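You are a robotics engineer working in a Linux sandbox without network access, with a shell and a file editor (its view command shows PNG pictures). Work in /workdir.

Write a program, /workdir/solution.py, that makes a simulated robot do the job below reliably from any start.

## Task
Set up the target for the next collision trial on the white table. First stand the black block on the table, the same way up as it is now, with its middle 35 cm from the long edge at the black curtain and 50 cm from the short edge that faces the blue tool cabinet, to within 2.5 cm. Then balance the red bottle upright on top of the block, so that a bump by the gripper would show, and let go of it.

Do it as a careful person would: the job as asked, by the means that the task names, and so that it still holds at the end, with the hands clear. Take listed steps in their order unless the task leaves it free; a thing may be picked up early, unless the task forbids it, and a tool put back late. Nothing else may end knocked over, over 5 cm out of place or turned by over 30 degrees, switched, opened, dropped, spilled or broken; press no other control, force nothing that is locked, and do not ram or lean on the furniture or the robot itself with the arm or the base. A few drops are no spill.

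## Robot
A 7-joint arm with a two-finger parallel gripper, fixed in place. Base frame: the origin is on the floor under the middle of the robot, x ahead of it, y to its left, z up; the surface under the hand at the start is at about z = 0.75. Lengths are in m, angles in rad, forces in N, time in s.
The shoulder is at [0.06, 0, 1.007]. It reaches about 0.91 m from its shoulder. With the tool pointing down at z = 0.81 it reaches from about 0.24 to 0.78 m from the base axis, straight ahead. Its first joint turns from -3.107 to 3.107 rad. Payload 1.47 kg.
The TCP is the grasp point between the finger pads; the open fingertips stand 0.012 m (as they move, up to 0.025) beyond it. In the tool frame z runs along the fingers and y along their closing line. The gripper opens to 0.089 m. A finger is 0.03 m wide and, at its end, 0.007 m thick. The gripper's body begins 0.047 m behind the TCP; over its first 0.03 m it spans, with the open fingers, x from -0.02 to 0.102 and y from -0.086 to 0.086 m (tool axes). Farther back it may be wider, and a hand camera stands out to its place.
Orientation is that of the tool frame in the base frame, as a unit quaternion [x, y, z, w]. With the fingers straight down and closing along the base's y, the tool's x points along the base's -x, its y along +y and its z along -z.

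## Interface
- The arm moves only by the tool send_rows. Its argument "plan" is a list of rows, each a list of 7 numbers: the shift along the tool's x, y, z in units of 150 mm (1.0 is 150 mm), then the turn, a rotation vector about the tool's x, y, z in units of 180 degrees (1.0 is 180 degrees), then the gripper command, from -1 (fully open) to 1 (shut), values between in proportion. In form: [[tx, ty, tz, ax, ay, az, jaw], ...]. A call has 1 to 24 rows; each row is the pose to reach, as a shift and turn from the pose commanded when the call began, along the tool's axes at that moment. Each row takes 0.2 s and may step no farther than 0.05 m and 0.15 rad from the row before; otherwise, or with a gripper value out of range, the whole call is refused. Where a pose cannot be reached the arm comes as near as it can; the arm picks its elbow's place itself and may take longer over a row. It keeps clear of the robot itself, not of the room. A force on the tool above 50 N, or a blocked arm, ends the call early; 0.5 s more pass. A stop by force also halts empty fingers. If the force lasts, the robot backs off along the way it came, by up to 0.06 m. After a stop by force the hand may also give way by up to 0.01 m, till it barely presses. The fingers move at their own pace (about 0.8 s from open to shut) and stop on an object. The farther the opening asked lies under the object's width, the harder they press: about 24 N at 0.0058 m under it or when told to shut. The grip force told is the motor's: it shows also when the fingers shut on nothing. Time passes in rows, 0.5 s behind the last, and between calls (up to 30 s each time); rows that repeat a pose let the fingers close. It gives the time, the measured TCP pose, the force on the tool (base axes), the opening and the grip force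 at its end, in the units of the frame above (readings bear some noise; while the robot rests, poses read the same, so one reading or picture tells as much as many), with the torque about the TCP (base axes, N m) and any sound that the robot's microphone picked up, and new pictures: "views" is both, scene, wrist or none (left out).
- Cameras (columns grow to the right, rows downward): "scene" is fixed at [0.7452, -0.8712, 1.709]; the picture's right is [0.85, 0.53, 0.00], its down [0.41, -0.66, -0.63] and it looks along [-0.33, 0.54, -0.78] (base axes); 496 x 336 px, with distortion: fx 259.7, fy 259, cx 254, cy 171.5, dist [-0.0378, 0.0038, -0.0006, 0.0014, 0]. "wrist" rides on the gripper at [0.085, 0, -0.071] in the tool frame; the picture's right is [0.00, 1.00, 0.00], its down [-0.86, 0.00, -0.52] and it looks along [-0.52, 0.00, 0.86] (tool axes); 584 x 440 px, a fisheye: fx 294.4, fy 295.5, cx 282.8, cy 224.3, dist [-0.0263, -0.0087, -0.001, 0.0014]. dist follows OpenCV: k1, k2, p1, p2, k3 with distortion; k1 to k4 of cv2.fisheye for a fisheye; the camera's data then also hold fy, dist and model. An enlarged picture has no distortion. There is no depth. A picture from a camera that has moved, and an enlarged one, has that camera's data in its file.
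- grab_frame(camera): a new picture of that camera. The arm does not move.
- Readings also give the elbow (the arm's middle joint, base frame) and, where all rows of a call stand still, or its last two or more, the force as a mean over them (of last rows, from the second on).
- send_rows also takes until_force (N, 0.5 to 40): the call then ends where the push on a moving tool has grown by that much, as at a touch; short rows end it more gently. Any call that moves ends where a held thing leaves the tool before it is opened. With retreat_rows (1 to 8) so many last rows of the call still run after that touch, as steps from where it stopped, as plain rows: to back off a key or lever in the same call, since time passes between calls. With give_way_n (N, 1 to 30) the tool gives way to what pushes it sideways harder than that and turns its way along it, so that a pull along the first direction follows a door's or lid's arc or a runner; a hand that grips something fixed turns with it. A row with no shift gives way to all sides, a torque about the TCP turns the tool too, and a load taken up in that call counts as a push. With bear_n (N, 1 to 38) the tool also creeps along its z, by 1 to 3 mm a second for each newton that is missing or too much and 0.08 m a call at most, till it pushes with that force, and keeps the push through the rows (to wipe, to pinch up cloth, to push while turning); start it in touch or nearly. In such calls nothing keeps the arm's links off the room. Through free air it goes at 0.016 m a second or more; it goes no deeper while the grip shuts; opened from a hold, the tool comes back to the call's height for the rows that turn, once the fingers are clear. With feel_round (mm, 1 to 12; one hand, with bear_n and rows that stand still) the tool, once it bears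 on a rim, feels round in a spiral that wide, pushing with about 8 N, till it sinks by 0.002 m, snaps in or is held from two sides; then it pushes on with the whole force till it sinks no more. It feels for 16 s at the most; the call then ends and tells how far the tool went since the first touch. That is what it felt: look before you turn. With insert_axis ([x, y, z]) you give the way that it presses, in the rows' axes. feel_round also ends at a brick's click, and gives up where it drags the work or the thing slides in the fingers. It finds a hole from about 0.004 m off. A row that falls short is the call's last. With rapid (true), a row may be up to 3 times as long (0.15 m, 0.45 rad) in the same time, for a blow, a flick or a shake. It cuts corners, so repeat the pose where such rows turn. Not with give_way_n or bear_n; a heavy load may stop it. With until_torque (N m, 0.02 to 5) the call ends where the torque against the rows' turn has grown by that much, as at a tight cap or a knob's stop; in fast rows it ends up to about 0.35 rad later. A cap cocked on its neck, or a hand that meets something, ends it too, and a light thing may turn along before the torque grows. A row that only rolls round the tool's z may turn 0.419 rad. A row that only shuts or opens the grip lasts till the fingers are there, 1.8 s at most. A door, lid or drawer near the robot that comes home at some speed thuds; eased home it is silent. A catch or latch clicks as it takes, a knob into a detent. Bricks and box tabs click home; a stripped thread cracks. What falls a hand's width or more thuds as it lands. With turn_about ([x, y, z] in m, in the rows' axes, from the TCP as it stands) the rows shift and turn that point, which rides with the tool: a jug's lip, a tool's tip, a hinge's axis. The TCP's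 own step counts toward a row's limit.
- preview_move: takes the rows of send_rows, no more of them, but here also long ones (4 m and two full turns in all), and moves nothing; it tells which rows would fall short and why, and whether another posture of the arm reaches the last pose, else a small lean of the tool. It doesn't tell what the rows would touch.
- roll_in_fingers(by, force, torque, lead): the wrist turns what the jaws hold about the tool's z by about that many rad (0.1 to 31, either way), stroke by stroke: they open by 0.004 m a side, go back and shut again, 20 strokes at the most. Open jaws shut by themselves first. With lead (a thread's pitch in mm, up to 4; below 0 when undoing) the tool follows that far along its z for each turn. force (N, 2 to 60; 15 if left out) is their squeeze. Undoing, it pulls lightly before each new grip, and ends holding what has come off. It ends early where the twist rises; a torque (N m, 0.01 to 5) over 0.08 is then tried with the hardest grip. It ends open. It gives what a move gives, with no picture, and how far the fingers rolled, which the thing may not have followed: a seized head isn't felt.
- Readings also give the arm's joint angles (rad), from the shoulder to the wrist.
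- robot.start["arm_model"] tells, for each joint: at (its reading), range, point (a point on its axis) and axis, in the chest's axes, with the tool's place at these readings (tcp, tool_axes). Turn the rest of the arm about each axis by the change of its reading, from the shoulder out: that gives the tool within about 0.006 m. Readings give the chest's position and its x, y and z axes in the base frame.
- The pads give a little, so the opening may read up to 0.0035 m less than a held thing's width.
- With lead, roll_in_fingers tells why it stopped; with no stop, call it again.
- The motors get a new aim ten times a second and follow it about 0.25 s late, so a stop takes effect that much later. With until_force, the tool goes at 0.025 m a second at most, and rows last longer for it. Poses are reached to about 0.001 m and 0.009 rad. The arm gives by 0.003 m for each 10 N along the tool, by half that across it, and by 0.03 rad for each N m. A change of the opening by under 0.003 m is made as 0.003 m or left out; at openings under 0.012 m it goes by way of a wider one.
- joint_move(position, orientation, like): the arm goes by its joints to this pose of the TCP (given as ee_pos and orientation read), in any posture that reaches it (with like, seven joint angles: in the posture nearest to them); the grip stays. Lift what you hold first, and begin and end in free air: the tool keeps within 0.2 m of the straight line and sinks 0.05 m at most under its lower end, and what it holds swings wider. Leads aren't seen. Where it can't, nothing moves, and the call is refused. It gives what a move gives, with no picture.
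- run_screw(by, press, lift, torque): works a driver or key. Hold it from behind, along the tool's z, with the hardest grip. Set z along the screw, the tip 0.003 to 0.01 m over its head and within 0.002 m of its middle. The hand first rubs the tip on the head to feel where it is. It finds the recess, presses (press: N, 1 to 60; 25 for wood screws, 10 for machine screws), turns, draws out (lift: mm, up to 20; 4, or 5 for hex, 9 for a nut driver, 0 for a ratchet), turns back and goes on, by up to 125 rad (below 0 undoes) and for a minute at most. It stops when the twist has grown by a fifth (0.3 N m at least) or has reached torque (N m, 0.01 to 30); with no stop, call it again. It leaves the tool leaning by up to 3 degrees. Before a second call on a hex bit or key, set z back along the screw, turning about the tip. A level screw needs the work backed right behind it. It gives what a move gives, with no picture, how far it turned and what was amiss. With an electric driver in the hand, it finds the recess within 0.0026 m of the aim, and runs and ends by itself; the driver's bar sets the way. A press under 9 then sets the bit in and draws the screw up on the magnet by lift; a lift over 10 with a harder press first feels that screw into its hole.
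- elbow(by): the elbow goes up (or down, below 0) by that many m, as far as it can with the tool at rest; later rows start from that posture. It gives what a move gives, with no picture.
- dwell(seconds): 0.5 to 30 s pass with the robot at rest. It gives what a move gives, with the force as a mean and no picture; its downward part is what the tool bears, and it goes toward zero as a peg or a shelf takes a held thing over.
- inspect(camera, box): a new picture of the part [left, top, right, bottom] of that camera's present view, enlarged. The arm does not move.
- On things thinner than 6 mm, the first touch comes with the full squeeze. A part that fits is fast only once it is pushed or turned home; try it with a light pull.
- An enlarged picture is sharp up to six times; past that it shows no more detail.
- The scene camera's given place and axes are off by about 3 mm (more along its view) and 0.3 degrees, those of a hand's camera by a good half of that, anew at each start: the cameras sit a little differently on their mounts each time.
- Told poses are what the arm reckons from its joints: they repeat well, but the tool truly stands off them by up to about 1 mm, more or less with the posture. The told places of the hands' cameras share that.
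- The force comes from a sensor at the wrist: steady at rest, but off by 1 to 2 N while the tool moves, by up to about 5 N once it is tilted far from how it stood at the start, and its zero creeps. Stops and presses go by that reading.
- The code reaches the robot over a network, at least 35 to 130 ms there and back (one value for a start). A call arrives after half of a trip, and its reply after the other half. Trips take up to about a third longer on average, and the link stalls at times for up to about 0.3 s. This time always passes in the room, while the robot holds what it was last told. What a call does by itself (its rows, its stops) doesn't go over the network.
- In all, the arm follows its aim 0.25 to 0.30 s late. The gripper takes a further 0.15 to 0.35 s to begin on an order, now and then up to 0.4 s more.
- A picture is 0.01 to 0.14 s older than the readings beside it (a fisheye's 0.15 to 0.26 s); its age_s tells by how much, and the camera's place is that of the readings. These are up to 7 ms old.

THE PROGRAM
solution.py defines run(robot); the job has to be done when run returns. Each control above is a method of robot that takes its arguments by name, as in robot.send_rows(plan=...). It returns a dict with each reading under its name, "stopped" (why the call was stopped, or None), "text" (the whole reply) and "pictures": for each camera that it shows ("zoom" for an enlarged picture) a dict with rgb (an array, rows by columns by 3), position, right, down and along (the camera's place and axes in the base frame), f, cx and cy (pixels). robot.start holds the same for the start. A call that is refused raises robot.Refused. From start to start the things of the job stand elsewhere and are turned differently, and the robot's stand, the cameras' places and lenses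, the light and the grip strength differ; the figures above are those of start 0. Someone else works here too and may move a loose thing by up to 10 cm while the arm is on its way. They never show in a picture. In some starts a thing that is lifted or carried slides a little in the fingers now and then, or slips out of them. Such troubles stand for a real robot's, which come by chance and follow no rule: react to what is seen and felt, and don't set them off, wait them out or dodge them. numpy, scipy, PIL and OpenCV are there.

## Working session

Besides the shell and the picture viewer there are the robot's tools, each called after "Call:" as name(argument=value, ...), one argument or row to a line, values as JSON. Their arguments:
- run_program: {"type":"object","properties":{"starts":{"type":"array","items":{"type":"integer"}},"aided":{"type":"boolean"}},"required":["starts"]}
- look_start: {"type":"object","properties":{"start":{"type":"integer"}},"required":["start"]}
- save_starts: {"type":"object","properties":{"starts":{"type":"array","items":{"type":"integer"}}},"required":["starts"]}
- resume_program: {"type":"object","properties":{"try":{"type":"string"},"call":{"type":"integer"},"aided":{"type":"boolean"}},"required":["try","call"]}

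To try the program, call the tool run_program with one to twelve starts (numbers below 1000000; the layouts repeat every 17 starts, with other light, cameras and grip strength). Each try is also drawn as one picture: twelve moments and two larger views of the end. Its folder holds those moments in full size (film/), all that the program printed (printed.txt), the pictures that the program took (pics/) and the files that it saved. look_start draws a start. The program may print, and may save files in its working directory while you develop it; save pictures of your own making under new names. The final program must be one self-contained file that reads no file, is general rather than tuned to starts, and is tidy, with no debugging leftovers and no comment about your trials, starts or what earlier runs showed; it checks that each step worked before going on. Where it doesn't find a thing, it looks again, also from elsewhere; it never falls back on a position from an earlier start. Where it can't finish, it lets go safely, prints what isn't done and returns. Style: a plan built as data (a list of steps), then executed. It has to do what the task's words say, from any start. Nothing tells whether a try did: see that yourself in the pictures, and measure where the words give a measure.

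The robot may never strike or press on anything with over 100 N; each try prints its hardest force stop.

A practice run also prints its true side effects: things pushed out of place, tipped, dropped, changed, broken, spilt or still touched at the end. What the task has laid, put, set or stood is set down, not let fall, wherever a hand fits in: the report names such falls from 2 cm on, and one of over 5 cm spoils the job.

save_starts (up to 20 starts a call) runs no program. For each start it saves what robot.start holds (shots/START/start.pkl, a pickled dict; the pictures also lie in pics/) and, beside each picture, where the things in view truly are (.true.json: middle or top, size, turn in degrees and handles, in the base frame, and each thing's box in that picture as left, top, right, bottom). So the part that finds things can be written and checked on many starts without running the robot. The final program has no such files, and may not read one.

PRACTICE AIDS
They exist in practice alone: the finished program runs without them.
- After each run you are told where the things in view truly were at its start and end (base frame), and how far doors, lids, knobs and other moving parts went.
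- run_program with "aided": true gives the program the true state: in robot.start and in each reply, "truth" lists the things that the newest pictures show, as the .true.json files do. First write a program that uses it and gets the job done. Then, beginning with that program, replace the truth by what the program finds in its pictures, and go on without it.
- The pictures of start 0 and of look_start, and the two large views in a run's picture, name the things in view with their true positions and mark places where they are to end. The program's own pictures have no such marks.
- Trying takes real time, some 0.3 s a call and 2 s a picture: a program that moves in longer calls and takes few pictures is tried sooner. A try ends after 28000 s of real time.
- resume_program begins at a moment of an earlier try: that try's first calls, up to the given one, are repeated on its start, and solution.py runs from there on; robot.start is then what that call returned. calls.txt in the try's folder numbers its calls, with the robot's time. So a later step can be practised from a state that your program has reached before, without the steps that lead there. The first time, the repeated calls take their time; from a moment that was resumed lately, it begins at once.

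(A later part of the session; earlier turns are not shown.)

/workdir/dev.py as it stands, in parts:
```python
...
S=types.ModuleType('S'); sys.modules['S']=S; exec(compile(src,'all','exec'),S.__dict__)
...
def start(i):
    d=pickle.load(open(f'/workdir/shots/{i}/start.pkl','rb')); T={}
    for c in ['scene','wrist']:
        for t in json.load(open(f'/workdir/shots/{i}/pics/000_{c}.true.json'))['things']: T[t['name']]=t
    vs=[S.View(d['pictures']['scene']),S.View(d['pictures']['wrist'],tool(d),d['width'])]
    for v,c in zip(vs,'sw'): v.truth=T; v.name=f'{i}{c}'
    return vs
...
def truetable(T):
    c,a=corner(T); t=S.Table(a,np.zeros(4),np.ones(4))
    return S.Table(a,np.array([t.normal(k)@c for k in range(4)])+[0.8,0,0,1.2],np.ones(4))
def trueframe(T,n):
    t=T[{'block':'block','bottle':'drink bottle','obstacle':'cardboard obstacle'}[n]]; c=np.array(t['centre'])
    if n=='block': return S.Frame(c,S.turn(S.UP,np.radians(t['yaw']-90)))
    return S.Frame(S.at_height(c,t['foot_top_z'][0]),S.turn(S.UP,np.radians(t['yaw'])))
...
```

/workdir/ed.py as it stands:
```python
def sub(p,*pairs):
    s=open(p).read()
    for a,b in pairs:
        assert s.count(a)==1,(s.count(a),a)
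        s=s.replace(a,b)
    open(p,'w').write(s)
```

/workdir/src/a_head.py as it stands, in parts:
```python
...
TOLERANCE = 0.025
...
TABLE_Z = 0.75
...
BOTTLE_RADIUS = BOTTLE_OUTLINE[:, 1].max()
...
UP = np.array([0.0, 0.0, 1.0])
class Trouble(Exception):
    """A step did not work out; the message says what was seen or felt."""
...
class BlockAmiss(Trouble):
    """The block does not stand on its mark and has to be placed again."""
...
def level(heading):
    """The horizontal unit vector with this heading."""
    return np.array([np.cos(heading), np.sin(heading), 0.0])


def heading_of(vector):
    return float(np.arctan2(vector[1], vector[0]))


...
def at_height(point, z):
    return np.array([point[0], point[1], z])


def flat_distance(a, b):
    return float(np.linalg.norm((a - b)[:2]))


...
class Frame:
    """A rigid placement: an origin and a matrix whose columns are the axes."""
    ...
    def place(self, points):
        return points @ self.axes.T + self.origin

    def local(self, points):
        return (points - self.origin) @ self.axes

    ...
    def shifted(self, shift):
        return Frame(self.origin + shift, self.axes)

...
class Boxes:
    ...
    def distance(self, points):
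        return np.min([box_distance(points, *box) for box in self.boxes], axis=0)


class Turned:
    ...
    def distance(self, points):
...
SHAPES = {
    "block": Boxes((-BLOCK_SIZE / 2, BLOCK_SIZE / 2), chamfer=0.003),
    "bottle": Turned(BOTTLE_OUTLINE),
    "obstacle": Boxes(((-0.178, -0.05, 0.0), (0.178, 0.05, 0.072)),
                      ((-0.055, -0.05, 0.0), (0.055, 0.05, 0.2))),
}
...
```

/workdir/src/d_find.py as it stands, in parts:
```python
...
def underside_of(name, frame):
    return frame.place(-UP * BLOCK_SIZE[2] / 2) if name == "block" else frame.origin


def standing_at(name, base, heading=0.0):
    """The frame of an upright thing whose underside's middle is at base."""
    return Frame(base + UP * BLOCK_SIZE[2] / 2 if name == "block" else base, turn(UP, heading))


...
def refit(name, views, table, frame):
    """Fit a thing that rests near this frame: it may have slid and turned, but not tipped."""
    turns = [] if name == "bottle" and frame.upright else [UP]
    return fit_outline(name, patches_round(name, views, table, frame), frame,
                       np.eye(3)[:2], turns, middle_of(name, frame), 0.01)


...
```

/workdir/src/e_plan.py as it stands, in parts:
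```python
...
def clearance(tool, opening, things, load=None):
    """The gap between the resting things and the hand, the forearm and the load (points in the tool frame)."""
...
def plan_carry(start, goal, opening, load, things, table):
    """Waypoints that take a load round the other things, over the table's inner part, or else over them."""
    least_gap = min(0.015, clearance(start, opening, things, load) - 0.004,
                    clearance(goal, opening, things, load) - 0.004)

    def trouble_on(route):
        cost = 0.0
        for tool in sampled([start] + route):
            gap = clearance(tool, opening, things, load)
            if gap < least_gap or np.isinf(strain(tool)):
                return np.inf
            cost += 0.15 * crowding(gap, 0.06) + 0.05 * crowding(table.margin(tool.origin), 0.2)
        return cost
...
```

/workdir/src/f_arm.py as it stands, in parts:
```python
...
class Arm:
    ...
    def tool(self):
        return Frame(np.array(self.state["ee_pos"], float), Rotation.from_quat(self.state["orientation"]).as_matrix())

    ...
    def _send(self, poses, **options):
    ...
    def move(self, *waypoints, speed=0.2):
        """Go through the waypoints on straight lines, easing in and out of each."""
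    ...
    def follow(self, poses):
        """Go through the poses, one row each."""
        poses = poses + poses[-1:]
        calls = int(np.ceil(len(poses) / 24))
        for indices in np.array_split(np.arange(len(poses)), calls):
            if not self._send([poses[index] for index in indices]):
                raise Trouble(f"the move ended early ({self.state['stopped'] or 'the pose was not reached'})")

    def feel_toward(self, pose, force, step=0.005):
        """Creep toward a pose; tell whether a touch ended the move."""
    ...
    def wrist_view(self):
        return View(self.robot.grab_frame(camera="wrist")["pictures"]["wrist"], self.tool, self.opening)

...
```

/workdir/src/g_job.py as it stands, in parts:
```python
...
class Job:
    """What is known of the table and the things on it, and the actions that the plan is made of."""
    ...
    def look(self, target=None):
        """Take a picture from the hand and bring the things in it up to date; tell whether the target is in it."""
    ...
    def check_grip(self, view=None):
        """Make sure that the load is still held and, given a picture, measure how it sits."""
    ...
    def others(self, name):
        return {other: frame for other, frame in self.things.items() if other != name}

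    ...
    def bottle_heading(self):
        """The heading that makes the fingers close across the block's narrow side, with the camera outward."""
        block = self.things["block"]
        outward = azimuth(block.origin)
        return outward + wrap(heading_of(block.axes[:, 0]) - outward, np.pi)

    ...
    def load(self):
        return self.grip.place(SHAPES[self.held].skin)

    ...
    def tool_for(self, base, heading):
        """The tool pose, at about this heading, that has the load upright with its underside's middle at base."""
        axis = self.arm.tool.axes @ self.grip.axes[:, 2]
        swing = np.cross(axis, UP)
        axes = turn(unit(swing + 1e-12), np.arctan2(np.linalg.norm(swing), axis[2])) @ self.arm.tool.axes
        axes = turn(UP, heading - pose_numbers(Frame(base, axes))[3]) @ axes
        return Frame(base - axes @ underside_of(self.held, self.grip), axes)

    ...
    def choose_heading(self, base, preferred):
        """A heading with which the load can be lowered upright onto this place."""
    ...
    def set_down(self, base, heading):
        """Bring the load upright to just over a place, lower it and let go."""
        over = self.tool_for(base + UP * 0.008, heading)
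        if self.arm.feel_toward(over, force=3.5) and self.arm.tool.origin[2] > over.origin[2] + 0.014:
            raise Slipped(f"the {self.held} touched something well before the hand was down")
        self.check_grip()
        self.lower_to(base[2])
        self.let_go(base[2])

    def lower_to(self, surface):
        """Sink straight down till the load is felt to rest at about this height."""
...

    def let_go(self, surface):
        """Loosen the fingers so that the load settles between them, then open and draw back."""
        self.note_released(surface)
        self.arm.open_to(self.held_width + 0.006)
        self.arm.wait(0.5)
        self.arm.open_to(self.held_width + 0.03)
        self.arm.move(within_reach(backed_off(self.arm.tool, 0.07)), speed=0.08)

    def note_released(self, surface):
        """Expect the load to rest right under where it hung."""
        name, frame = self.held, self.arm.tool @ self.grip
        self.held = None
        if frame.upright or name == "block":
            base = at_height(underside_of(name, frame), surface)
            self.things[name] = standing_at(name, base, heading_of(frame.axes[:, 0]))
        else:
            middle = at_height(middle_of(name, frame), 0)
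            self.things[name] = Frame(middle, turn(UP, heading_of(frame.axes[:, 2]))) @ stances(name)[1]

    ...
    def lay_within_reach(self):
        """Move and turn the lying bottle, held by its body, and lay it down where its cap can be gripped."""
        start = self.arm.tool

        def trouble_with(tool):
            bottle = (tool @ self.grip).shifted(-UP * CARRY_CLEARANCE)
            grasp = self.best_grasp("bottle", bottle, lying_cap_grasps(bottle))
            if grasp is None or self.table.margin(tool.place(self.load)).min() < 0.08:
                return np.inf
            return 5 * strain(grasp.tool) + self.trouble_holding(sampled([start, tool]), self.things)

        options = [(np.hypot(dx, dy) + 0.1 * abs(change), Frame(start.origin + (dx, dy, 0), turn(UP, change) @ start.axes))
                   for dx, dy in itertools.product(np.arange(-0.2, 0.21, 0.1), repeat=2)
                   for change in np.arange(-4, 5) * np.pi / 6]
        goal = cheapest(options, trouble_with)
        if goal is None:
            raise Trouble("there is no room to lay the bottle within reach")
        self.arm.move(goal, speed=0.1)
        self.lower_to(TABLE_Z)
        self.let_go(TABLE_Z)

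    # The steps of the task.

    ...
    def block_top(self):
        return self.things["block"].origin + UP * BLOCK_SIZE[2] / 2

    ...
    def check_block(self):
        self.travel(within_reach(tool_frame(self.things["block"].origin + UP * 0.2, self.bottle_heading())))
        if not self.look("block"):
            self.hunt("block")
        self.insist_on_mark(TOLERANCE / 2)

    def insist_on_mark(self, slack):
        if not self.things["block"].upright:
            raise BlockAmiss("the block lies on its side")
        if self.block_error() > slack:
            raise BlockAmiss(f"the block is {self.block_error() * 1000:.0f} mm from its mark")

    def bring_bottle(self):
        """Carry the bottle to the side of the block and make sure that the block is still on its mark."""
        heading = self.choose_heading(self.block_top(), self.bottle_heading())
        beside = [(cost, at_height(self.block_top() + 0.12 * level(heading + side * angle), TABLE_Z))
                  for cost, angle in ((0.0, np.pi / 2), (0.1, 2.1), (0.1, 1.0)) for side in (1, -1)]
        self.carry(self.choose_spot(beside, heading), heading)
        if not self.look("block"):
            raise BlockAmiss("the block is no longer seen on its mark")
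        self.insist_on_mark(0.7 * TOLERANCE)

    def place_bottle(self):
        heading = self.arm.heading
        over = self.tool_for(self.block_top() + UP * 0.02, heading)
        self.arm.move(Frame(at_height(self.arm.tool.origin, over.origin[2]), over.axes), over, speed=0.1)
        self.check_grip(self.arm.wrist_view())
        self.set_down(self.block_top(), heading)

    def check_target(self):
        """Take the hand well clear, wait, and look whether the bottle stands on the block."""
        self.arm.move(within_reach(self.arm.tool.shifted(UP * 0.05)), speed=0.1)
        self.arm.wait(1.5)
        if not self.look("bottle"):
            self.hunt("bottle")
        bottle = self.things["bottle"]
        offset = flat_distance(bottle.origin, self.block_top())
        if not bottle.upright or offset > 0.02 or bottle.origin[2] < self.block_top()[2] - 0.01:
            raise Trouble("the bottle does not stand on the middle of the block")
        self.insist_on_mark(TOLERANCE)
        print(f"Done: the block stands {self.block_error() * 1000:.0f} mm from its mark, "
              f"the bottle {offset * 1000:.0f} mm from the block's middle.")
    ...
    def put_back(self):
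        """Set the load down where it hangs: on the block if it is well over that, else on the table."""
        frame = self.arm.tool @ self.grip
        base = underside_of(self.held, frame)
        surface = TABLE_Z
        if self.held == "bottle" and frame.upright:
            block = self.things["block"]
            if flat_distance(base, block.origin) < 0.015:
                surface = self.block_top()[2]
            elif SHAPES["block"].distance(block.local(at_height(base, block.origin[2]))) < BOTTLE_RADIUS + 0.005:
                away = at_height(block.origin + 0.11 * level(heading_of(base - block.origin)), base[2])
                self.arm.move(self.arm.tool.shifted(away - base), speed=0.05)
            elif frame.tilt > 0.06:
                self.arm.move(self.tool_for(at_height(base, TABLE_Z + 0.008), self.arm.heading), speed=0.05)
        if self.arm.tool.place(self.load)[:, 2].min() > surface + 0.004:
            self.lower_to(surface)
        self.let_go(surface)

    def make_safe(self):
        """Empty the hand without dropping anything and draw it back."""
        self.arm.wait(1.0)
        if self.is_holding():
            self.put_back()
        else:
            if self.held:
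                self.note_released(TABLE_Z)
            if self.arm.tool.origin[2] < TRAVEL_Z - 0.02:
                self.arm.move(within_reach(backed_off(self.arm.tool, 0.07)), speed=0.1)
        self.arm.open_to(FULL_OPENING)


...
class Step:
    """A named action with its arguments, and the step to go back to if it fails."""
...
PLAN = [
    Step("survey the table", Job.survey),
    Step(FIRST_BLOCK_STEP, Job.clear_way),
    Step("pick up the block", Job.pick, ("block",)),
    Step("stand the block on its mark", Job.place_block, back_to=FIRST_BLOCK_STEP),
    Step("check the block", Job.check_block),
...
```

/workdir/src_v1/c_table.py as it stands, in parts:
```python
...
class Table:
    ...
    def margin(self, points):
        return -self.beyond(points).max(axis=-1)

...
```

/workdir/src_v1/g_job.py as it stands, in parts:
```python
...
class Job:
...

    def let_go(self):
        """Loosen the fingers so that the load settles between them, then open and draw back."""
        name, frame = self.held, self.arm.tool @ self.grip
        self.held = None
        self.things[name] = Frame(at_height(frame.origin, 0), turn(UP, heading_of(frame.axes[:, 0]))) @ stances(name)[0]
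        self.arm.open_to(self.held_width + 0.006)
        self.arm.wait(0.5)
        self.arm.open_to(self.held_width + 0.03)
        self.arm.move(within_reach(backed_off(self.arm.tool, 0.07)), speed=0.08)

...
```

```bash
cd /workdir && cat src/c_table.py src/d_find.py; cat devtail.py hook_topple.py build.sh ed.py dev.py
```

```text
# ---------------------------------------------------------------------------- the table

@dataclass(frozen=True)
class Table:
    """A rectangle: side k has the outward normal at heading yaw + k * 90 degrees."""
    yaw: float
    offsets: np.ndarray
    support: np.ndarray

    def normal(self, side):
        return level(self.yaw + side * np.pi / 2)

    def beyond(self, points):
        """How far the points lie outside each of the four sides."""
        return points @ np.array([self.normal(side) for side in range(4)]).T - self.offsets

    def margin(self, points):
        return -self.beyond(points).max(axis=-1)

    def length(self, side):
        return self.offsets[(side + 1) % 4] + self.offsets[(side + 3) % 4]


def table_region(view):
    """The largest white area of the picture."""
    white = (view.brightness > 0.68) & (view.brownness < 0.1) & (view.redness < 0.15) & view.usable
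    white = cv2.morphologyEx(white.astype(np.uint8), cv2.MORPH_OPEN, np.ones((3, 3), np.uint8))
    count, labels, stats, _ = cv2.connectedComponentsWithStats(white, connectivity=4)
    if count < 2:
        return np.zeros(white.shape, bool)
    return labels == 1 + np.argmax(stats[1:, cv2.CC_STAT_AREA])


def table_rim(view):
    """Rows of (x, y, heading of the outward normal, weight) where the white ends against grey or black."""
    contours, _ = cv2.findContours(table_region(view).astype(np.uint8), cv2.RETR_EXTERNAL, cv2.CHAIN_APPROX_NONE)
    if not contours or len(contours[0]) < 50:
        return np.zeros((0, 4))
    pixels = contours[0][:, 0].astype(float)
    along = unit(np.roll(pixels, -6, axis=0) - np.roll(pixels, 6, axis=0) + 1e-6)
    outward = np.c_[-along[:, 1], along[:, 0]]
    rows, columns = view.brightness.shape
    probe = np.rint(pixels + 5 * outward).astype(int)
    keep = (probe >= 0).all(axis=1) & (probe < (columns, rows)).all(axis=1)
    u, v = np.clip(probe, 0, (columns - 1, rows - 1)).T
    keep &= view.usable[v, u] & (view.brownness[v, u] < 0.15) & (view.redness[v, u] < 0.15)
    inner_u, inner_v = np.clip(np.rint(pixels - 3 * outward).astype(int), 0, (columns - 1, rows - 1)).T
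    keep &= view.brightness[v, u] < np.minimum(0.62, view.brightness[inner_v, inner_u] - 0.25)
    points, ahead, outside = (view.on_plane(view.rays(p), TABLE_Z)
                              for p in (pixels + 0.5 * outward, pixels + 0.5 * outward + along, pixels + 1.5 * outward))
    normals = np.cross(unit(ahead - points), UP)
    grain = np.sum((outside - points) * normals, axis=1)
    normals *= np.sign(grain)[:, None]
    weight = np.linalg.norm(ahead - points, axis=1) * np.minimum(1.0, (0.002 / (np.abs(grain) + 1e-6)) ** 2)
    keep &= np.linalg.norm(points - view.origin, axis=1) < 2.2
    return np.c_[points[:, :2], np.arctan2(normals[:, 1], normals[:, 0]), weight][keep]


def fit_table(views):
    """The rectangle that the table's rim in these views agrees on."""
    rims = [table_rim(view) for view in views]
    for rim, view in zip(rims, views):
        if view.tool is None:
            rim[:, 3] *= 0.2
    x, y, facing, weight = np.vstack(rims).T
    if len(x) < 100:
        raise Trouble("the table's edges are not to be seen")
    bins = np.arange(-2.0, 2.0, 0.005)
    white = np.vstack([view.on_plane(view.all_rays[table_region(view)][::200], TABLE_Z)
                       for view in views if view.tool is not None])

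    def side_votes(yaw):
        for side in range(4):
            heading = yaw + side * np.pi / 2
            offset = x * np.cos(heading) + y * np.sin(heading)
            outermost = offset > np.percentile(white @ level(heading), 90)
            aligned = outermost & (np.abs(wrap(facing - heading)) < 0.25)
            votes = np.convolve(np.histogram(offset[aligned], bins, weights=weight[aligned])[0], [1, 2, 2, 1], "same")
            yield votes.max(), aligned & (np.abs(offset - bins[np.argmax(votes)]) < 0.015)

    yaw = max(np.radians(np.arange(-45, 45, 0.5)), key=lambda a: sum(votes for votes, _ in side_votes(a)))
    members = [member for _, member in side_votes(yaw)]
    centres = [np.average(np.c_[x, y][m], axis=0, weights=weight[m]) if m.any() else np.zeros(2) for m in members]
    moment = spread = 1e-12
    for side, (member, centre) in enumerate(zip(members, centres)):
        heading = yaw + side * np.pi / 2
        across, along = ((np.c_[x, y][member] - centre) @ turn(UP, heading)[:2, :2]).T
        moment += np.sum(weight[member] * across * along)
        spread += np.sum(weight[member] * along * along)
    yaw -= moment / spread
    offsets = np.array([centre @ level(yaw + side * np.pi / 2)[:2] for side, centre in enumerate(centres)])
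    support = np.array([weight[member].sum() for member in members])

    # A side whose edge is not seen lies at least as far out as the white reaches.
    for side in np.flatnonzero(support < 0.003):
        offsets[side] = np.percentile(white @ level(yaw + side * np.pi / 2), 99)
    return Table(yaw, offsets, support)


def seen_beyond(views, table, side, select):
    """The largest solid angle that the selected pixels fill beyond this side of the table in any view."""
    amounts = []
    for view in views:
        beyond = table.beyond(view.on_plane(view.all_rays, TABLE_Z))
        there = (beyond.argmax(axis=-1) == side) & (beyond[..., side] > 0.05) & view.usable
        amounts.append(np.count_nonzero(there & select(view)) / view.focal.prod())
    return max(amounts)


def name_edges(views, table):
    """The long side at the black curtain and the short side that faces the blue cabinet."""
    long_side = 0 if table.length(0) > table.length(1) else 1
    black = {side: seen_beyond(views, table, side, lambda view: view.brightness < 0.22)
             for side in (long_side, long_side + 2)}
    blue = {side: seen_beyond(views, table, side, lambda view: view.blueness > 0.22)
            for side in (1 - long_side, 3 - long_side)}
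    for amounts, landmark in ((black, "black curtain"), (blue, "blue cabinet")):
        if max(amounts.values()) < 1.5 * min(amounts.values()) + 0.005:
            raise Trouble(f"the pictures do not show on which side the {landmark} stands")
    return max(black, key=black.get), max(blue, key=blue.get)


# ---------------------------------------------------------------------------- finding things

def evidence_for(name, view, table):
    """Per pixel: +1 where it looks like the thing, -1 where it cannot be it, 0 where it does not tell."""
    red = np.clip((view.redness - 0.2) / 0.1, -1, 1)
    brown = np.clip((view.brownness - 0.16) / 0.06, -1, 1)
    if name == "bottle":
        evidence = np.where(brown > 0, np.maximum(red, -0.5), red)
    elif name == "obstacle":
        brown = cv2.morphologyEx(brown, cv2.MORPH_CLOSE, np.ones((5, 5), np.uint8))
        evidence = np.where((red > 0) | ((brown < 0) & (view.brightness < 0.1)), 0, brown)
    else:
        dark = np.clip((0.4 - view.brightness) / 0.1, -1, 1)
        coloured = cv2.dilate(((red > 0) | (brown > 0)).astype(np.uint8), np.ones((3, 3), np.uint8)) > 0
        off_table = table.margin(view.on_plane(view.all_rays, TABLE_Z)) < 0.008
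        evidence = np.where(off_table, np.minimum(dark, 0), dark)
        evidence = np.where(coloured, -0.2, evidence)
    return (evidence * view.usable).astype(np.float32)


class Patch:
    """The evidence round a point, as a pinhole camera aimed at that point would see it."""

    def __init__(self, view, evidence, centre, radius):
        ahead = unit(centre - view.origin)
        right = unit(np.cross(view.axes[:, 1], ahead))
        self.camera = Frame(view.origin, np.c_[right, np.cross(ahead, right), ahead])
        half = np.tan(np.arcsin(min(radius / np.linalg.norm(centre - view.origin), 0.85)))
        self.size = int(np.clip(4 * half * view.focal[0], 100, 340))
        self.focal = self.size / 2 / half
        grid = (np.arange(self.size) - (self.size - 1) / 2) / self.focal
        rays = np.dstack([*np.meshgrid(grid, grid), np.ones((self.size, self.size))])
        pixels = view.project(self.camera.place(rays)).astype(np.float32)
        self.evidence = cv2.remap(evidence, pixels, None, cv2.INTER_LINEAR, borderValue=0)
        self.weight = min(1.0, view.focal[0] / self.focal) ** 2

    def outline(self, shape, frame):
        mask = np.zeros((self.size, self.size), np.uint8)
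        relative = self.camera.inverse() @ frame
        for part in shape.parts:
            local = relative.place(part)
            pixels = local[:, :2] / np.maximum(local[:, 2:], 0.01) * self.focal + (self.size - 1) / 2
            cv2.fillConvexPoly(mask, cv2.convexHull(np.rint(16 * pixels).astype(np.int32)), 1, shift=4)
        return mask

    def score(self, shape, frame):
        mask = self.outline(shape, frame)
        return self.weight * cv2.mean(self.evidence, mask)[0] * cv2.countNonZero(mask)

    def tally(self, shape, frame):
        """Evidence for and against inside the outline and left over just outside it, as shares of its area."""
        mask = self.outline(shape, frame)
        area = cv2.countNonZero(mask)
        width = 2 * int(0.1 * np.sqrt(area)) + 3
        ring = cv2.dilate(mask, np.ones((width, width), np.uint8)) > mask
        inside, outside = self.evidence[mask > 0], self.evidence[ring]
        return np.array([inside.clip(0).sum(), (-inside).clip(0).sum(), outside.clip(0).sum()]) / max(area, 1)


@dataclass(frozen=True)
class Sighting:
    """A fitted frame, how well its outline agrees with the pictures, and how much of it they show."""
    frame: Frame
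    match: float
    seen: float

    @property
    def merit(self):
        return self.match + 0.1 * self.seen - 0.03 * (not self.frame.upright)


def judge(name, patches, frame):
    tallies = np.array([patch.tally(SHAPES[name], frame) for patch in patches])
    return Sighting(frame, float(tallies[:, 0].sum() / (tallies.sum() + 1e-9)), float(tallies[:, 0].max()))


def middle_of(name, frame):
    return frame.place(UP * BOTTLE_HEIGHT / 2) if name == "bottle" else frame.origin


def underside_of(name, frame):
    return frame.place(-UP * BLOCK_SIZE[2] / 2) if name == "block" else frame.origin


def standing_at(name, base, heading=0.0):
    """The frame of an upright thing whose underside's middle is at base."""
    return Frame(base + UP * BLOCK_SIZE[2] / 2 if name == "block" else base, turn(UP, heading))


def fit_outline(name, patches, start, shifts, turns, pivot, step):
    """Shift a thing along the given directions and turn it about the given axes till its outline fits."""
    shape = SHAPES[name]
    shifts, turns = np.reshape(shifts, (-1, 3)), np.reshape(turns, (-1, 3))

    def moved(amounts):
        rotation = Rotation.from_rotvec(amounts[len(shifts):] @ turns / 0.08).as_matrix()
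        return Frame(pivot + rotation @ (start.origin - pivot) + amounts[:len(shifts)] @ shifts, rotation @ start.axes)

    def cost(amounts):
        frame = moved(amounts)
        return -sum(patch.score(shape, frame) for patch in patches)

    amounts = np.zeros(len(shifts) + len(turns))
    for size in (step, -step / 3):
        simplex = np.vstack([amounts, amounts + size * np.eye(len(amounts))])
        amounts = minimize(cost, amounts, method="Nelder-Mead",
                           options={"initial_simplex": simplex, "xatol": 2e-4, "fatol": np.inf, "maxfev": 250}).x
    return judge(name, patches, moved(amounts))


def patches_round(name, views, table, frame):
    radius = {"block": 0.11, "bottle": 0.16, "obstacle": 0.26}[name]
    return [Patch(view, evidence_for(name, view, table), middle_of(name, frame), radius) for view in views]


def refit(name, views, table, frame):
    """Fit a thing that rests near this frame: it may have slid and turned, but not tipped."""
    turns = [] if name == "bottle" and frame.upright else [UP]
    return fit_outline(name, patches_round(name, views, table, frame), frame,
                       np.eye(3)[:2], turns, middle_of(name, frame), 0.01)


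def refit_held(name, view, table, frame):
    """Fit a thing between the fingers: it may have slid along the pads, or also swung about their closing line."""
    patches = patches_round(name, [view], table, frame)
    slid, swung = (fit_outline(name, patches, frame, view.tool.axes.T, turns, view.tool.origin, 0.005)
                   for turns in ([], [view.tool.axes[:, 1]]))
    swing = Rotation.from_matrix(swung.frame.axes @ frame.axes.T).magnitude()
    plain = swung.match > slid.match + 0.006 and (name == "bottle" or swing > 0.09)
    return swung if plain else slid


def stances(name):
    """The ways in which a thing can rest on the table, with its middle over the origin."""
    if name == "block":
        length, width, height = BLOCK_SIZE
        return [Frame(UP * (TABLE_Z + height / 2), np.eye(3)),
                Frame(UP * (TABLE_Z + width / 2), turn((1, 0, 0), np.pi / 2)),
                Frame(UP * (TABLE_Z + length / 2), turn((0, 1, 0), np.pi / 2))]
    standing = Frame(UP * TABLE_Z, np.eye(3))
    lying = Frame(np.array([-BOTTLE_HEIGHT / 2, 0, TABLE_Z + BOTTLE_RADIUS]), turn((0, 1, 0), np.pi / 2))
    return [standing, lying] if name == "bottle" else [standing]


def search(name, views, table):
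    """The best fit of a thing anywhere on the table and in any stance, or None."""
    shape = SHAPES[name]
    height, radius = {"block": (0.038, 0.13), "bottle": (0.09, 0.26), "obstacle": (0.07, 0.32)}[name]
    evidence = [evidence_for(name, view, table) for view in views]
    seeds = []
    for view, pixels in zip(views, evidence):
        blobs = cv2.morphologyEx((pixels > 0.3).astype(np.uint8), cv2.MORPH_OPEN, np.ones((3, 3), np.uint8))
        _, _, stats, centroids = cv2.connectedComponentsWithStats(blobs)
        for area, centroid in zip(stats[1:, cv2.CC_STAT_AREA], centroids[1:]):
            point = view.on_plane(view.rays(centroid), TABLE_Z + height)
            area *= (np.linalg.norm(point - view.origin) / view.focal[0]) ** 2
            if area > 0.001 and table.margin(point) > -0.08:
                seeds.append((area, point))
    found, tried = [], []
    for _, seed in sorted(seeds, key=lambda entry: -entry[0]):
        if len(tried) == 4 or any(flat_distance(seed, other) < 0.03 for other in tried):
            continue
        tried.append(seed)
        patches = [Patch(view, pixels, seed, radius) for view, pixels in zip(views, evidence)]
        for stance in stances(name):
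            round_about_z = name == "bottle" and stance.upright
            headings = [0.0] if round_about_z else np.arange(0, 2 * np.pi if name == "bottle" else np.pi, np.pi / 8)
            starts = [Frame(at_height(seed, 0) + (dx, dy, 0), turn(UP, heading)) @ stance
                      for heading in headings for dx, dy in ((0, 0), (0.03, 0), (-0.03, 0), (0, 0.03), (0, -0.03))]
            start = max(starts, key=lambda frame: sum(patch.score(shape, frame) for patch in patches))
            found.append(fit_outline(name, patches, start, np.eye(3)[:2], [] if round_about_z else [UP],
                                     middle_of(name, start), 0.02))
    found = [sighting for sighting in found
             if sighting.seen > 0.2 and table.margin(middle_of(name, sighting.frame)) > 0]
    return max(found, key=lambda sighting: sighting.merit, default=None)



# ---- development instrumentation (not part of the final program)
import pickle as _pk
_run = run
def run(robot):
    n=[0]; T={}
    def P(x): return np.round(np.asarray(x,float),3).tolist()
    def wrapcall(nm):
        f=getattr(robot,nm)
        def g(**k):
            o=f(**k); n[0]+=1
            for t in (o.get('truth') or []): T[t['name']]=t
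            if 'ee_pos' in o:
                last[0]={a:b for a,b in o.items() if a not in('pictures','truth')}
                extra=[l for l in o['text'].split('\n') if not l.startswith(('time','ee_pos','orient','force','mean f','wrist_t','width','finger_f','joint','elbow','chest'))]
                log.write(f"  #{n[0]} t{o['time']} {nm} {len(k.get('plan',[]))} {o['ee_pos']} w{o['width']} F{o['force']} q{np.round(o['joint angles'],1).tolist()} el{o['elbow'][2]} {' '.join(extra)[:160]}\n")
            if o.get('pictures'):
                _pk.dump({'pictures':o['pictures'],'state':last[0],'all':dict(T)},open(f'p{n[0]:03d}.pkl','wb')); log.write(f"  #{n[0]} picture {list(o['pictures'])}\n")
            log.flush(); return o
        return g
    class R:
        start=robot.start; Refused=robot.Refused
    last=[{a:b for a,b in robot.start.items() if a not in('pictures','truth')}]; log=open('log.txt','w'); r=R()
    for nm in 'send_rows grab_frame inspect joint_move dwell elbow preview_move'.split(): setattr(r,nm,wrapcall(nm))
    G=globals()
    def spy(nm):
        f=G[nm]
        def g(name,*a):
            s=f(name,*a)
            if name!='obstacle' or nm=='search':
                t=T.get({'block':'block','bottle':'drink bottle','obstacle':'cardboard obstacle'}[name])
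                if s and (s.seen>0.12): log.write(f"      {nm} {name} {P(middle_of(name,s.frame))} h{np.degrees(heading_of(s.frame.axes[:,0])):.0f} tilt{np.degrees(s.frame.tilt):.1f} m{s.match:.2f} s{s.seen:.2f}"+(f" TRUE {t['centre']} tilt{t.get('tilt')}" if t else '')+"\n")
            return s
        G[nm]=g
    if not G.get('_spied'):
        for nm in ('refit','refit_held','search'): spy(nm)
    op=print
    def pr(*a): op(f"[{last[0].get('time')}]",*a); log.write('>> '+' '.join(map(str,a))+'\n')
    G['print']=pr
    mm=Job.measure_mark
    def m2(self,views):
        mm(self,views); log.write(f"MARK {P(self.mark)} sup {P(self.table.support)} blue {[round(seen_beyond(views,self.table,k,lambda v:v.blueness>0.22),3) for k in range(4)]}\n")
    Job.measure_mark=m2
    if 'DEVHOOK' in G:
        if G['DEVHOOK'](r,log): return
        r.start=last[0]; log.write('==== HOOK DONE\n')
    _run(r)

def DEVHOOK(robot, log):
    """carry the bottle to the mark and tip it over there"""
    job=Job(robot); job.survey()
    b=job.things['bottle'].origin
    key=lambda x,y: abs(b[0]-x)<0.02 and abs(b[1]-y)<0.02
    rel={(0.35,0.34):0,(0.52,0.01):30,(0.32,0.56):-35,(0.54,0.38):95,(0.66,-0.04):-150,(0.45,0.49):150,(0.40,0.24):None,(0.32,0.28):70}
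    rel=[v for k,v in rel.items() if key(*k)][0]
    job.pick('bottle'); h=job.choose_heading(job.mark,azimuth(job.mark)); job.carry(job.mark,h); job.set_down(job.mark,h)
    b=job.mark
    if rel is not None:
        a=azimuth(b)+np.radians(rel)
        p0=tool_frame(b+UP*0.235-level(a)*0.05,azimuth(b)); p1=p0.shifted(level(a)*0.11)
        log.write(f'TOPPLE rel outward {rel}\n')
        job.rise(); job.arm.open_to(0.0); job.travel(p0); job.arm.move(p1,speed=0.08); job.arm.wait(3)
    job.rise(); job.arm.open_to(FULL_OPENING)
#!/bin/bash
cd /workdir; cat src/*.py > solution.py; for f in "$@"; do cat $f >> solution.py; done; python3 -m py_compile solution.py && wc -l solution.py
def sub(p,*pairs):
    s=open(p).read()
    for a,b in pairs:
        assert s.count(a)==1,(s.count(a),a)
        s=s.replace(a,b)
    open(p,'w').write(s)
import pickle,glob,json,numpy as np,cv2,types,sys,os
from scipy.spatial.transform import Rotation
src=''.join(open(f).read() for f in sorted(glob.glob('/workdir/src/*.py')))
S=types.ModuleType('S'); sys.modules['S']=S; exec(compile(src,'all','exec'),S.__dict__)
def tool(st): return S.Frame(np.array(st['ee_pos']),Rotation.from_quat(st['orientation']).as_matrix())
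def load(path):
    o=pickle.load(open(path,'rb')); k,p=list(o['pictures'].items())[0]
    v=S.View(p,tool(o['state']),o['state']['width']) if k=='wrist' else S.View(p)
    v.truth=o['all']; v.name=path; return v
def start(i):
    d=pickle.load(open(f'/workdir/shots/{i}/start.pkl','rb')); T={}
    for c in ['scene','wrist']:
        for t in json.load(open(f'/workdir/shots/{i}/pics/000_{c}.true.json'))['things']: T[t['name']]=t
    vs=[S.View(d['pictures']['scene']),S.View(d['pictures']['wrist'],tool(d),d['width'])]
    for v,c in zip(vs,'sw'): v.truth=T; v.name=f'{i}{c}'
    return vs
IDS=sorted(int(p.split('/')[-1]) for p in glob.glob('/workdir/shots/*'))
def corner(T):
    tb=T['white table']; a=np.radians(tb['yaw']-90); return np.array(tb['top'])+S.turn(S.UP,a)@[-0.285,0.6,0],a
def mont(ims,n=4,w=440,h=332,name='/workdir/m.png'):
    out=[]
    for im in ims:
        if im.ndim==2: im=np.dstack([im]*3)
        im=np.clip(im,0,255).astype(np.uint8)[:,:,::-1]; k=min(w/im.shape[1],h/im.shape[0]); im=cv2.resize(im,None,fx=k,fy=k,interpolation=cv2.INTER_AREA if k<1 else cv2.INTER_LINEAR)
        c=np.zeros((h+2,w+2,3),np.uint8); c[:im.shape[0],:im.shape[1]]=im; out.append(c)
    while len(out)%n: out.append(out[0]*0)
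    cv2.imwrite(name,np.vstack([np.hstack(out[i:i+n]) for i in range(0,len(out),n)]))
def truetable(T):
    c,a=corner(T); t=S.Table(a,np.zeros(4),np.ones(4))
    return S.Table(a,np.array([t.normal(k)@c for k in range(4)])+[0.8,0,0,1.2],np.ones(4))
def trueframe(T,n):
    t=T[{'block':'block','bottle':'drink bottle','obstacle':'cardboard obstacle'}[n]]; c=np.array(t['centre'])
    if n=='block': return S.Frame(c,S.turn(S.UP,np.radians(t['yaw']-90)))
    return S.Frame(S.at_height(c,t['foot_top_z'][0]),S.turn(S.UP,np.radians(t['yaw'])))
def draw(v,n,fr,im=None,k=1,col=(0,255,0)):
    im=cv2.resize(v.rgb,None,fx=k,fy=k) if im is None else im
    m=np.zeros(im.shape[:2],np.uint8)
    for part in S.SHAPES[n].parts:
        P=fr.place(part)
        if len(P)==8: b=np.linspace(0,1,6)[:,None,None,None]; P=(P[:,None]*b+P*(1-b)).reshape(-1,3)
        px=v.project(P); px=px[px[:,0]>-999]
        if len(px)>2: cv2.fillConvexPoly(m,cv2.convexHull(np.rint((px+.5)*k-.5).astype(np.int32)),1)
    cv2.drawContours(im,cv2.findContours(m,0,1)[0],-1,col,1); return im
```

```bash
cd /workdir && ls; ls runs | tail -30; cat t_over.py; cat hold.sh; cat jumps.py
```

```text
__pycache__
build.sh
dev.py
devtail.py
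ed.py
hold.sh
hook_topple.py
jumps.py
lay.py
m.png
m_scene.png
m_wrist.png
mont.py
pics
runs
shots
solution.py
src
src_v1
start0
t_blk.py
t_d.py
t_find.py
t_h2.py
t_held.py
t_over.py
t_shape.py
t_table.py
010_start13
010_start2
010_start6
010_start7
010_start9
011_start0
011_start11
011_start12
011_start13
011_start2
011_start6
011_start7
011_start9
012_start0
012_start11
012_start12
012_start2
012_start6
013_start102
013_start103
013_start104
013_start105
013_start106
013_start107
013_start108
013_start109
013_start110
013_start111
013_start113
013_start114
from dev import *
ims=[]
for d in sorted(glob.glob('runs/013_*')):
    ps=sorted(glob.glob(d+'/p*.pkl'))
    for p,tag in ((ps[-3],'beside'),(ps[-2],'over'),(ps[-1],'end')):
        v=load(p); tb=truetable(v.truth); f=trueframe(v.truth,'block')
        s=S.refit('block',[v],tb,f); o=[]
        for sh in (0.02,0.04):
            for ax in (0,1):
                for sg in(1,-1):
                    g=f.shifted(f.axes[:,ax]*sh*sg); r=S.judge('block',S.patches_round('block',[v],tb,g),g); o.append(f'{r.match:.2f}')
        j=S.judge('block',S.patches_round('block',[v],tb,f),f)
        if tag!='beside': print(d[-3:],tag,((s.frame.origin-f.origin)@v.tool.axes*1000).round(0)[:2],f'm{s.match:.2f} s{s.seen:.2f} j{j.match:.2f}',*o)
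        if len(ims)<6: ims.append(draw(v,'block',s.frame))
mont(ims,3)
#!/bin/bash
# prints the holding parts of a log
grep -E 'send_rows|refit_held|>>|dwell' $1/log.txt | sed -e 's/ q\[.*el1\.[0-9]*//' | cut -c1-${3:-150} | awk '/w0.05[0-3]|w0.0 |refit_held block|>>/' | head -${2:-60}
import pickle,glob,sys,numpy as np
for d in sorted(sum([glob.glob(f'runs/{a}_*') for a in sys.argv[1:]],[])):
    last={}; held=set()
    for p in sorted(glob.glob(d+'/p*.pkl')):
        o=pickle.load(open(p,'rb')); st=o['state']
        h=None
        if st['finger_force']>1: h='block' if st['width']>0.045 else 'drink bottle'
        if h: held.add(h)
        for n in('block','drink bottle','cardboard obstacle'):
            if n in o['all']:
                c=np.array(o['all'][n]['centre'])
                if n in last and n not in held and np.linalg.norm(c-last[n])>0.015: print(d,p[-8:],st['time'],n,last[n],c,st['ee_pos'])
                last[n]=c
        if not h: held=set()
```

```bash
cd /workdir && cat runs/0{06,07,08,09,10,11,12,13}_*/printed.txt | grep -i "could not" | sed -e 's/^\[[0-9.]*\] //' -e 's/[0-9]\+ mm/N mm/' | sort | uniq -c | sort -rn | head -30; grep -h -i "left the\|leaves\|no longer" runs/*/log.txt | cut -c1-260 | head -8
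```

```text
     30 Could not stand the block on its mark: the block has slid N mm in the fingers.
     10 Could not stand the block on its mark: there is no clear way to carry the block.
      8 Could not pick up the block: the block has slid N mm in the fingers.
      5 Could not survey the table: the block is not to be seen on the table.
      5 Could not pick up the bottle: no grasp on the bottle is both in reach and clear of the other things.
      2 Could not free the hand: the move ended early (stopped in row 3: the arm was blocked; the commanded pose is now the measured one).
      1 Could not stand the block on its mark: the move ended early (stopped in row 7: the held thing left the tool; the commanded pose is now the measured one).
      1 Could not stand the block on its mark: the move ended early (stopped in row 6: the held thing left the tool; the commanded pose is now the measured one).
      1 Could not stand the block on its mark: the move ended early (stopped in row 5: the held thing left the tool; the commanded pose is now the measured one).
      1 Could not stand the block on its mark: the move ended early (stopped in row 10: the held thing left the tool; the commanded pose is now the measured one).
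      1 Could not pick up the block: the move ended early (stopped in row 6: the held thing left the tool; the commanded pose is now the measured one).
      1 Could not make room at the mark: the move ended early (stopped in row 7: the arm was blocked; the commanded pose is now the measured one).
      1 Could not free the hand: the move ended early (stopped in row 4: the arm was blocked; the commanded pose is now the measured one).
      1 Could not free the hand: the move ended early (stopped in row 3: the held thing left the tool; the commanded pose is now the measured one).
      1 Could not free the hand: the block is not held: the fingers are N mm apart.
      1 Could not check the block: the block is N mm off its mark or not standing.
  #33 t46.6 send_rows 6 [0.4823, -0.4062, 0.8504] w0.0 F[0.3, 0.3, 0.1] q[-0.9, 0.5, 0.2, 1.7, -0.1, 0.9, 0.1] el1.2371 stopped in row 6: the held thing left the tool; the commanded pose is now the measured one
>> Could not stand the block on its mark: the move ended early (stopped in row 6: the held thing left the tool; the commanded pose is now the measured one).
  #33 t46.2 send_rows 7 [0.1252, -0.6466, 0.8753] w0.0 F[0.2, 0.2, 0.8] q[-1.4, 0.7, -0.0, 1.3, 0.0, 1.1, -0.7] el1.1959 stopped in row 3: the held thing left the tool; the commanded pose is now the measured one
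>> Could not free the hand: the move ended early (stopped in row 3: the held thing left the tool; the commanded pose is now the measured one).
  #24 t34.1 send_rows 6 [-0.0002, -0.5646, 0.8527] w0.038 F[0.0, -0.1, 0.3] q[-1.6, 0.4, -0.0, 1.8, 0.0, 0.9, -1.0] el1.2479 stopped in row 6: the held thing left the tool; the commanded pose is now the measured one
>> Could not pick up the block: the move ended early (stopped in row 6: the held thing left the tool; the commanded pose is now the measured one).
  #45 t66.1 send_rows 10 [0.4648, -0.3919, 0.8538] w0.0395 F[0.1, -0.1, 0.4] q[-0.9, 0.4, 0.1, 1.8, -0.1, 0.9, 0.0] el1.251 stopped in row 10: the held thing left the tool; the commanded pose is now the measured one
>> Could not stand the block on its mark: the move ended early (stopped in row 10: the held thing left the tool; the commanded pose is now the measured one).
```

```bash
cd /workdir && for d in runs/013_*; do echo "== $d"; cat $d/printed.txt | cut -c1-170; done; ls runs/013_start110 | head -80 | tr '\n' ' '
```

```text
== runs/013_start102
[33.5] Could not stand the block on its mark: the block has slid 41 mm in the fingers.
[61.6] Could not stand the block on its mark: the block has slid 42 mm in the fingers.
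[140.7] Done: the block stands 3 mm from its mark, the bottle 2 mm from the block's middle.
== runs/013_start103
[100.8] Done: the block stands 3 mm from its mark, the bottle 1 mm from the block's middle.
== runs/013_start104
[36.8] Could not stand the block on its mark: the block has slid 39 mm in the fingers.
[115.5] Done: the block stands 2 mm from its mark, the bottle 2 mm from the block's middle.
== runs/013_start105
[36.7] Could not stand the block on its mark: the block has slid 40 mm in the fingers.
[67.1] Could not stand the block on its mark: the block has slid 39 mm in the fingers.
[152.3] Done: the block stands 3 mm from its mark, the bottle 4 mm from the block's middle.
== runs/013_start106
[98.2] Done: the block stands 3 mm from its mark, the bottle 4 mm from the block's middle.
== runs/013_start107
[39.1] Could not stand the block on its mark: the move ended early (stopped in row 7: the held thing left the tool; the commanded pose is now the measured one).
[120.1] Done: the block stands 3 mm from its mark, the bottle 3 mm from the block's middle.
== runs/013_start108
[99.5] Done: the block stands 2 mm from its mark, the bottle 1 mm from the block's middle.
== runs/013_start109
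[92.9] Done: the block stands 3 mm from its mark, the bottle 3 mm from the block's middle.
== runs/013_start110
[37.3] Could not stand the block on its mark: the block has slid 43 mm in the fingers.
[121.1] Done: the block stands 5 mm from its mark, the bottle 3 mm from the block's middle.
== runs/013_start111
[93.0] Done: the block stands 5 mm from its mark, the bottle 3 mm from the block's middle.
== runs/013_start113
[42.8] Could not stand the block on its mark: the block has slid 39 mm in the fingers.
[125.5] Done: the block stands 3 mm from its mark, the bottle 1 mm from the block's middle.
== runs/013_start114
[103.1] Done: the block stands 5 mm from its mark, the bottle 5 mm from the block's middle.
calls.txt film film.png log.txt p001.pkl p002.pkl p005.pkl p008.pkl p011.pkl p015.pkl p018.pkl p021.pkl p024.pkl p026.pkl p034.pkl p037.pkl p040.pkl p043.pkl p045.pkl p047.pkl p049.pkl p051.pkl p059.pkl p064.pkl p067.pkl p070.pkl p073.pkl p075.pkl p076.pkl p078.pkl p087.pkl pics printed.txt solution.py 
```

```bash
cd /workdir && rm -rf src_v2 && cp -r src src_v2 && python3 - <<'E'
from ed import sub
sub('src/e_plan.py',
('''    least_gap = min(0.015, clearance(start, opening, things, load) - 0.004,
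                    clearance(goal, opening, things, load) - 0.004)
''','''    least_gap = min(0.015, clearance(start, opening, things, load) - 0.004,
                    max(0.008, clearance(goal, opening, things, load)) - 0.004)
'''))
sub('src/f_arm.py',
('''            if not self._send([poses[index] for index in indices]):
                raise Trouble(f"the move ended early ({self.state['stopped'] or 'the pose was not reached'})")
''','''            if not self._send([poses[index] for index in indices]):
                reason = str(self.state["stopped"] or "the pose was not reached")
                raise (Slipped if "left the tool" in reason else Trouble)(f"the move ended early ({reason})")
'''))
sub('src/g_job.py',
('''        self.lower_to(base[2])
        self.let_go(base[2])
''','''        self.lower_to(base[2])
        self.let_go()
'''),
('''    def let_go(self, surface):
        """Loosen the fingers so that the load settles between them, then open and draw back."""
        self.note_released(surface)
''','''    def let_go(self):
        """Loosen the fingers so that the load settles between them, then open and draw back."""
        self.note_released()
'''),
('''    def note_released(self, surface):
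        """Expect the load to rest right under where it hung."""
        name, frame = self.held, self.arm.tool @ self.grip
        self.held = None
        if frame.upright or name == "block":
            base = at_height(underside_of(name, frame), surface)
            self.things[name] = standing_at(name, base, heading_of(frame.axes[:, 0]))
''','''    def is_over_block(self):
        """Whether the load is the bottle, with its base above the middle of the block's top."""
        base = (self.arm.tool @ self.grip).origin
        return (self.held == "bottle" and flat_distance(base, self.block_top()) < 0.018
                and base[2] > self.block_top()[2] - 0.02)

    def note_released(self):
        """Expect the load to rest right under where it hung."""
        name, frame = self.held, self.arm.tool @ self.grip
        surface = self.block_top()[2] if self.is_over_block() else TABLE_Z
        self.held = None
        if frame.upright or name == "block":
            base = at_height(underside_of(name, frame), surface)
            self.things[name] = standing_at(name, base, heading_of(frame.axes[:, 0]))
'''),
('''        self.lower_to(TABLE_Z)
        self.let_go(TABLE_Z)

    # The steps''','''        self.lower_to(TABLE_Z)
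        self.let_go()

    # The steps'''),
('''self.things["block"].origin + UP * 0.2, self''','''self.things["block"].origin + UP * 0.23, self'''),
('''        over = self.tool_for(self.block_top() + UP * 0.02, heading)
        self.arm.move(Frame(at_height(self.arm.tool.origin, over.origin[2]), over.axes), over, speed=0.1)
        self.check_grip(self.arm.wrist_view())
        self.set_down(self.block_top(), heading)
''','''        over = self.tool_for(self.block_top() + UP * 0.02, heading)
        beside = Frame(at_height(self.arm.tool.origin, over.origin[2]), over.axes)
        self.arm.move(beside, over, speed=0.1)
        view = self.arm.wrist_view()
        self.check_grip(view)
        if not self.shows_block_in_place(view):
            self.arm.move(beside, speed=0.1)
            self.look("block")
            raise BlockAmiss("the block is no longer under the bottle")
        self.set_down(self.block_top(), heading)

    def shows_block_in_place(self, view):
        """Whether as much of the block as shows past the bottle is where it should be."""
        block = self.things["block"]
        sighting = refit("block", [view], self.table, block)
        return sighting.seen > 0.08 and flat_distance(sighting.frame.origin, block.origin) < 0.015
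'''),
('''        """Set the load down where it hangs: on the block if it is well over that, else on the table."""
        frame = self.arm.tool @ self.grip
        base = underside_of(self.held, frame)
        surface = TABLE_Z
        if self.held == "bottle" and frame.upright:
            block = self.things["block"]
            if flat_distance(base, block.origin) < 0.015:
                surface = self.block_top()[2]
            elif SHAPES["block"].distance(block.local(at_height(base, block.origin[2]))) < BOTTLE_RADIUS + 0.005:
                away = at_height(block.origin + 0.11 * level(heading_of(base - block.origin)), base[2])
                self.arm.move(self.arm.tool.shifted(away - base), speed=0.05)
            elif frame.tilt > 0.06:
                self.arm.move(self.tool_for(at_height(base, TABLE_Z + 0.008), self.arm.heading), speed=0.05)
        if self.arm.tool.place(self.load)[:, 2].min() > surface + 0.004:
            self.lower_to(surface)
        self.let_go(surface)
''','''        """Set the load down on whatever is under it; the bottle upright, and not on the block's edge."""
        frame = self.arm.tool @ self.grip
        if self.held == "bottle" and frame.upright and not self.is_over_block():
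            base, block = frame.origin, self.things["block"]
            if SHAPES["block"].distance(block.local(at_height(base, block.origin[2]))) < BOTTLE_RADIUS + 0.005:
                away = at_height(block.origin + 0.11 * level(heading_of(base - block.origin)), base[2])
                self.arm.move(self.arm.tool.shifted(away - base), speed=0.05)
            elif frame.tilt > 0.06:
                self.arm.move(self.tool_for(at_height(base, TABLE_Z + 0.008), self.arm.heading), speed=0.05)
        if self.arm.tool.place(self.load)[:, 2].min() > TABLE_Z + 0.004:
            self.lower_to(TABLE_Z)
        self.let_go()
'''),
('''                self.note_released(TABLE_Z)
''','''                self.note_released()
'''))
E
cat > t_over2.py <<'E'
from dev import *
rng=np.random.default_rng(0)
for d in sorted(glob.glob('runs/01[23]_*')):
    ps=sorted(glob.glob(d+'/p*.pkl'))
    v=load(ps[-2]); tb=truetable(v.truth); f=trueframe(v.truth,'block')
    o=[]
    s=S.refit('block',[v],tb,f); 
    for sh in (0.02,0.03,0.05,0.1):
        r=''
        for a in np.arange(8)*np.pi/4:
            g=f.shifted(f.axes@S.level(a)*sh); q=S.refit('block',[v],tb,g)
            r+='?' if q.seen>0.08 and S.flat_distance(q.frame.origin,g.origin)<0.015 else '.'
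        o.append(r)
    print(d[-12:],f'{S.flat_distance(s.frame.origin,f.origin)*1000:.0f}mm m{s.match:.2f} s{s.seen:.2f}',*o)
E
python3 t_over2.py
```

```text
s/012_start0 3mm m0.66 s0.28 ........ ........ ........ ........
/012_start11 1mm m0.65 s0.27 ........ ........ ........ ........
/012_start12 2mm m0.63 s0.26 ........ ........ ........ ........
s/012_start2 1mm m0.64 s0.26 ........ ........ ........ ........
s/012_start6 2mm m0.64 s0.27 ........ ........ ........ ........
013_start102 2mm m0.63 s0.25 ........ ........ ........ ........
013_start103 2mm m0.63 s0.26 ........ ........ ........ ........
013_start104 7mm m0.64 s0.27 .?...... ........ ........ ........
013_start105 1mm m0.65 s0.27 ........ ........ ........ ........
013_start106 2mm m0.62 s0.26 ........ ........ ........ ........
013_start107 2mm m0.63 s0.26 ........ ........ ........ ........
013_start108 2mm m0.65 s0.28 ........ ........ ........ ........
013_start109 4mm m0.65 s0.27 ........ ........ ........ ........
013_start110 5mm m0.62 s0.25 ........ ........ ........ ........
013_start111 4mm m0.62 s0.25 ........ ........ ........ ........
013_start113 3mm m0.62 s0.25 ........ ........ ........ ........
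013_start114 2mm m0.62 s0.25 ........ ........ ........ ........
```

```bash
cd /workdir && python3 - <<'E'
from ed import sub
sub('src/g_job.py',
('''        heading = self.choose_heading(self.block_top(), self.bottle_heading())
        beside = [''','''        self.insist_on_mark(0.7 * TOLERANCE)
        heading = self.choose_heading(self.block_top(), self.bottle_heading())
        beside = ['''))
E
cat > hook_shift.py <<'E'

def DEVHOOK(robot, log):
    """emulate moved things by shifting what the job believes"""
    rng=np.random.default_rng(int(np.asarray(robot.start['pictures']['scene']['rgb']).sum())%100000)
    done=set()
    def once(k):
        if k in done: return False
        done.add(k); return True
    def shove(job,name,d,why):
        for _ in range(50):
            s=level(rng.uniform(0,7))*d; f=job.things[name].shifted(s)
            if job.table.margin(f.origin)>0.08 and all(SHAPES[o].distance(g.local(f.place(SHAPES[name].skin))).min()>0.03 for o,g in job.others(name).items()): break
        job.things[name]=f; print(f'SHOVE {why} {name} {np.round(s,3)}')
    sv,ap,cb,lk=Job.survey,Job.approach,Job.check_block,Job.look
    off=[None]
    def survey(job):
        sv(job); shove(job,'block',0.1,'survey'); shove(job,'bottle',0.1,'survey')
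        off[0]=level(rng.uniform(0,7))*rng.uniform(0.04,0.1); job.mark=job.mark+off[0]
    def approach(job,name):
        ap(job,name)
        if once(('ap',name)): shove(job,name,rng.uniform(0.03,0.09),'approach')
    def check_block(job):
        cb(job)
        if once('cb'):
            job.mark=job.mark-off[0]; job.things['block']=job.things['block'].shifted(-off[0]); print(f'SHOVE placed block {np.round(off[0],3)}')
    Job.approach=approach
    for i,s in enumerate(PLAN):
        if s.action is sv: PLAN[i]=Step(s.name,survey,s.arguments,s.back_to)
        if s.action is cb: PLAN[i]=Step(s.name,check_block,s.arguments,s.back_to)
E
./build.sh devtail.py hook_shift.py
```

```text
1506 solution.py
```

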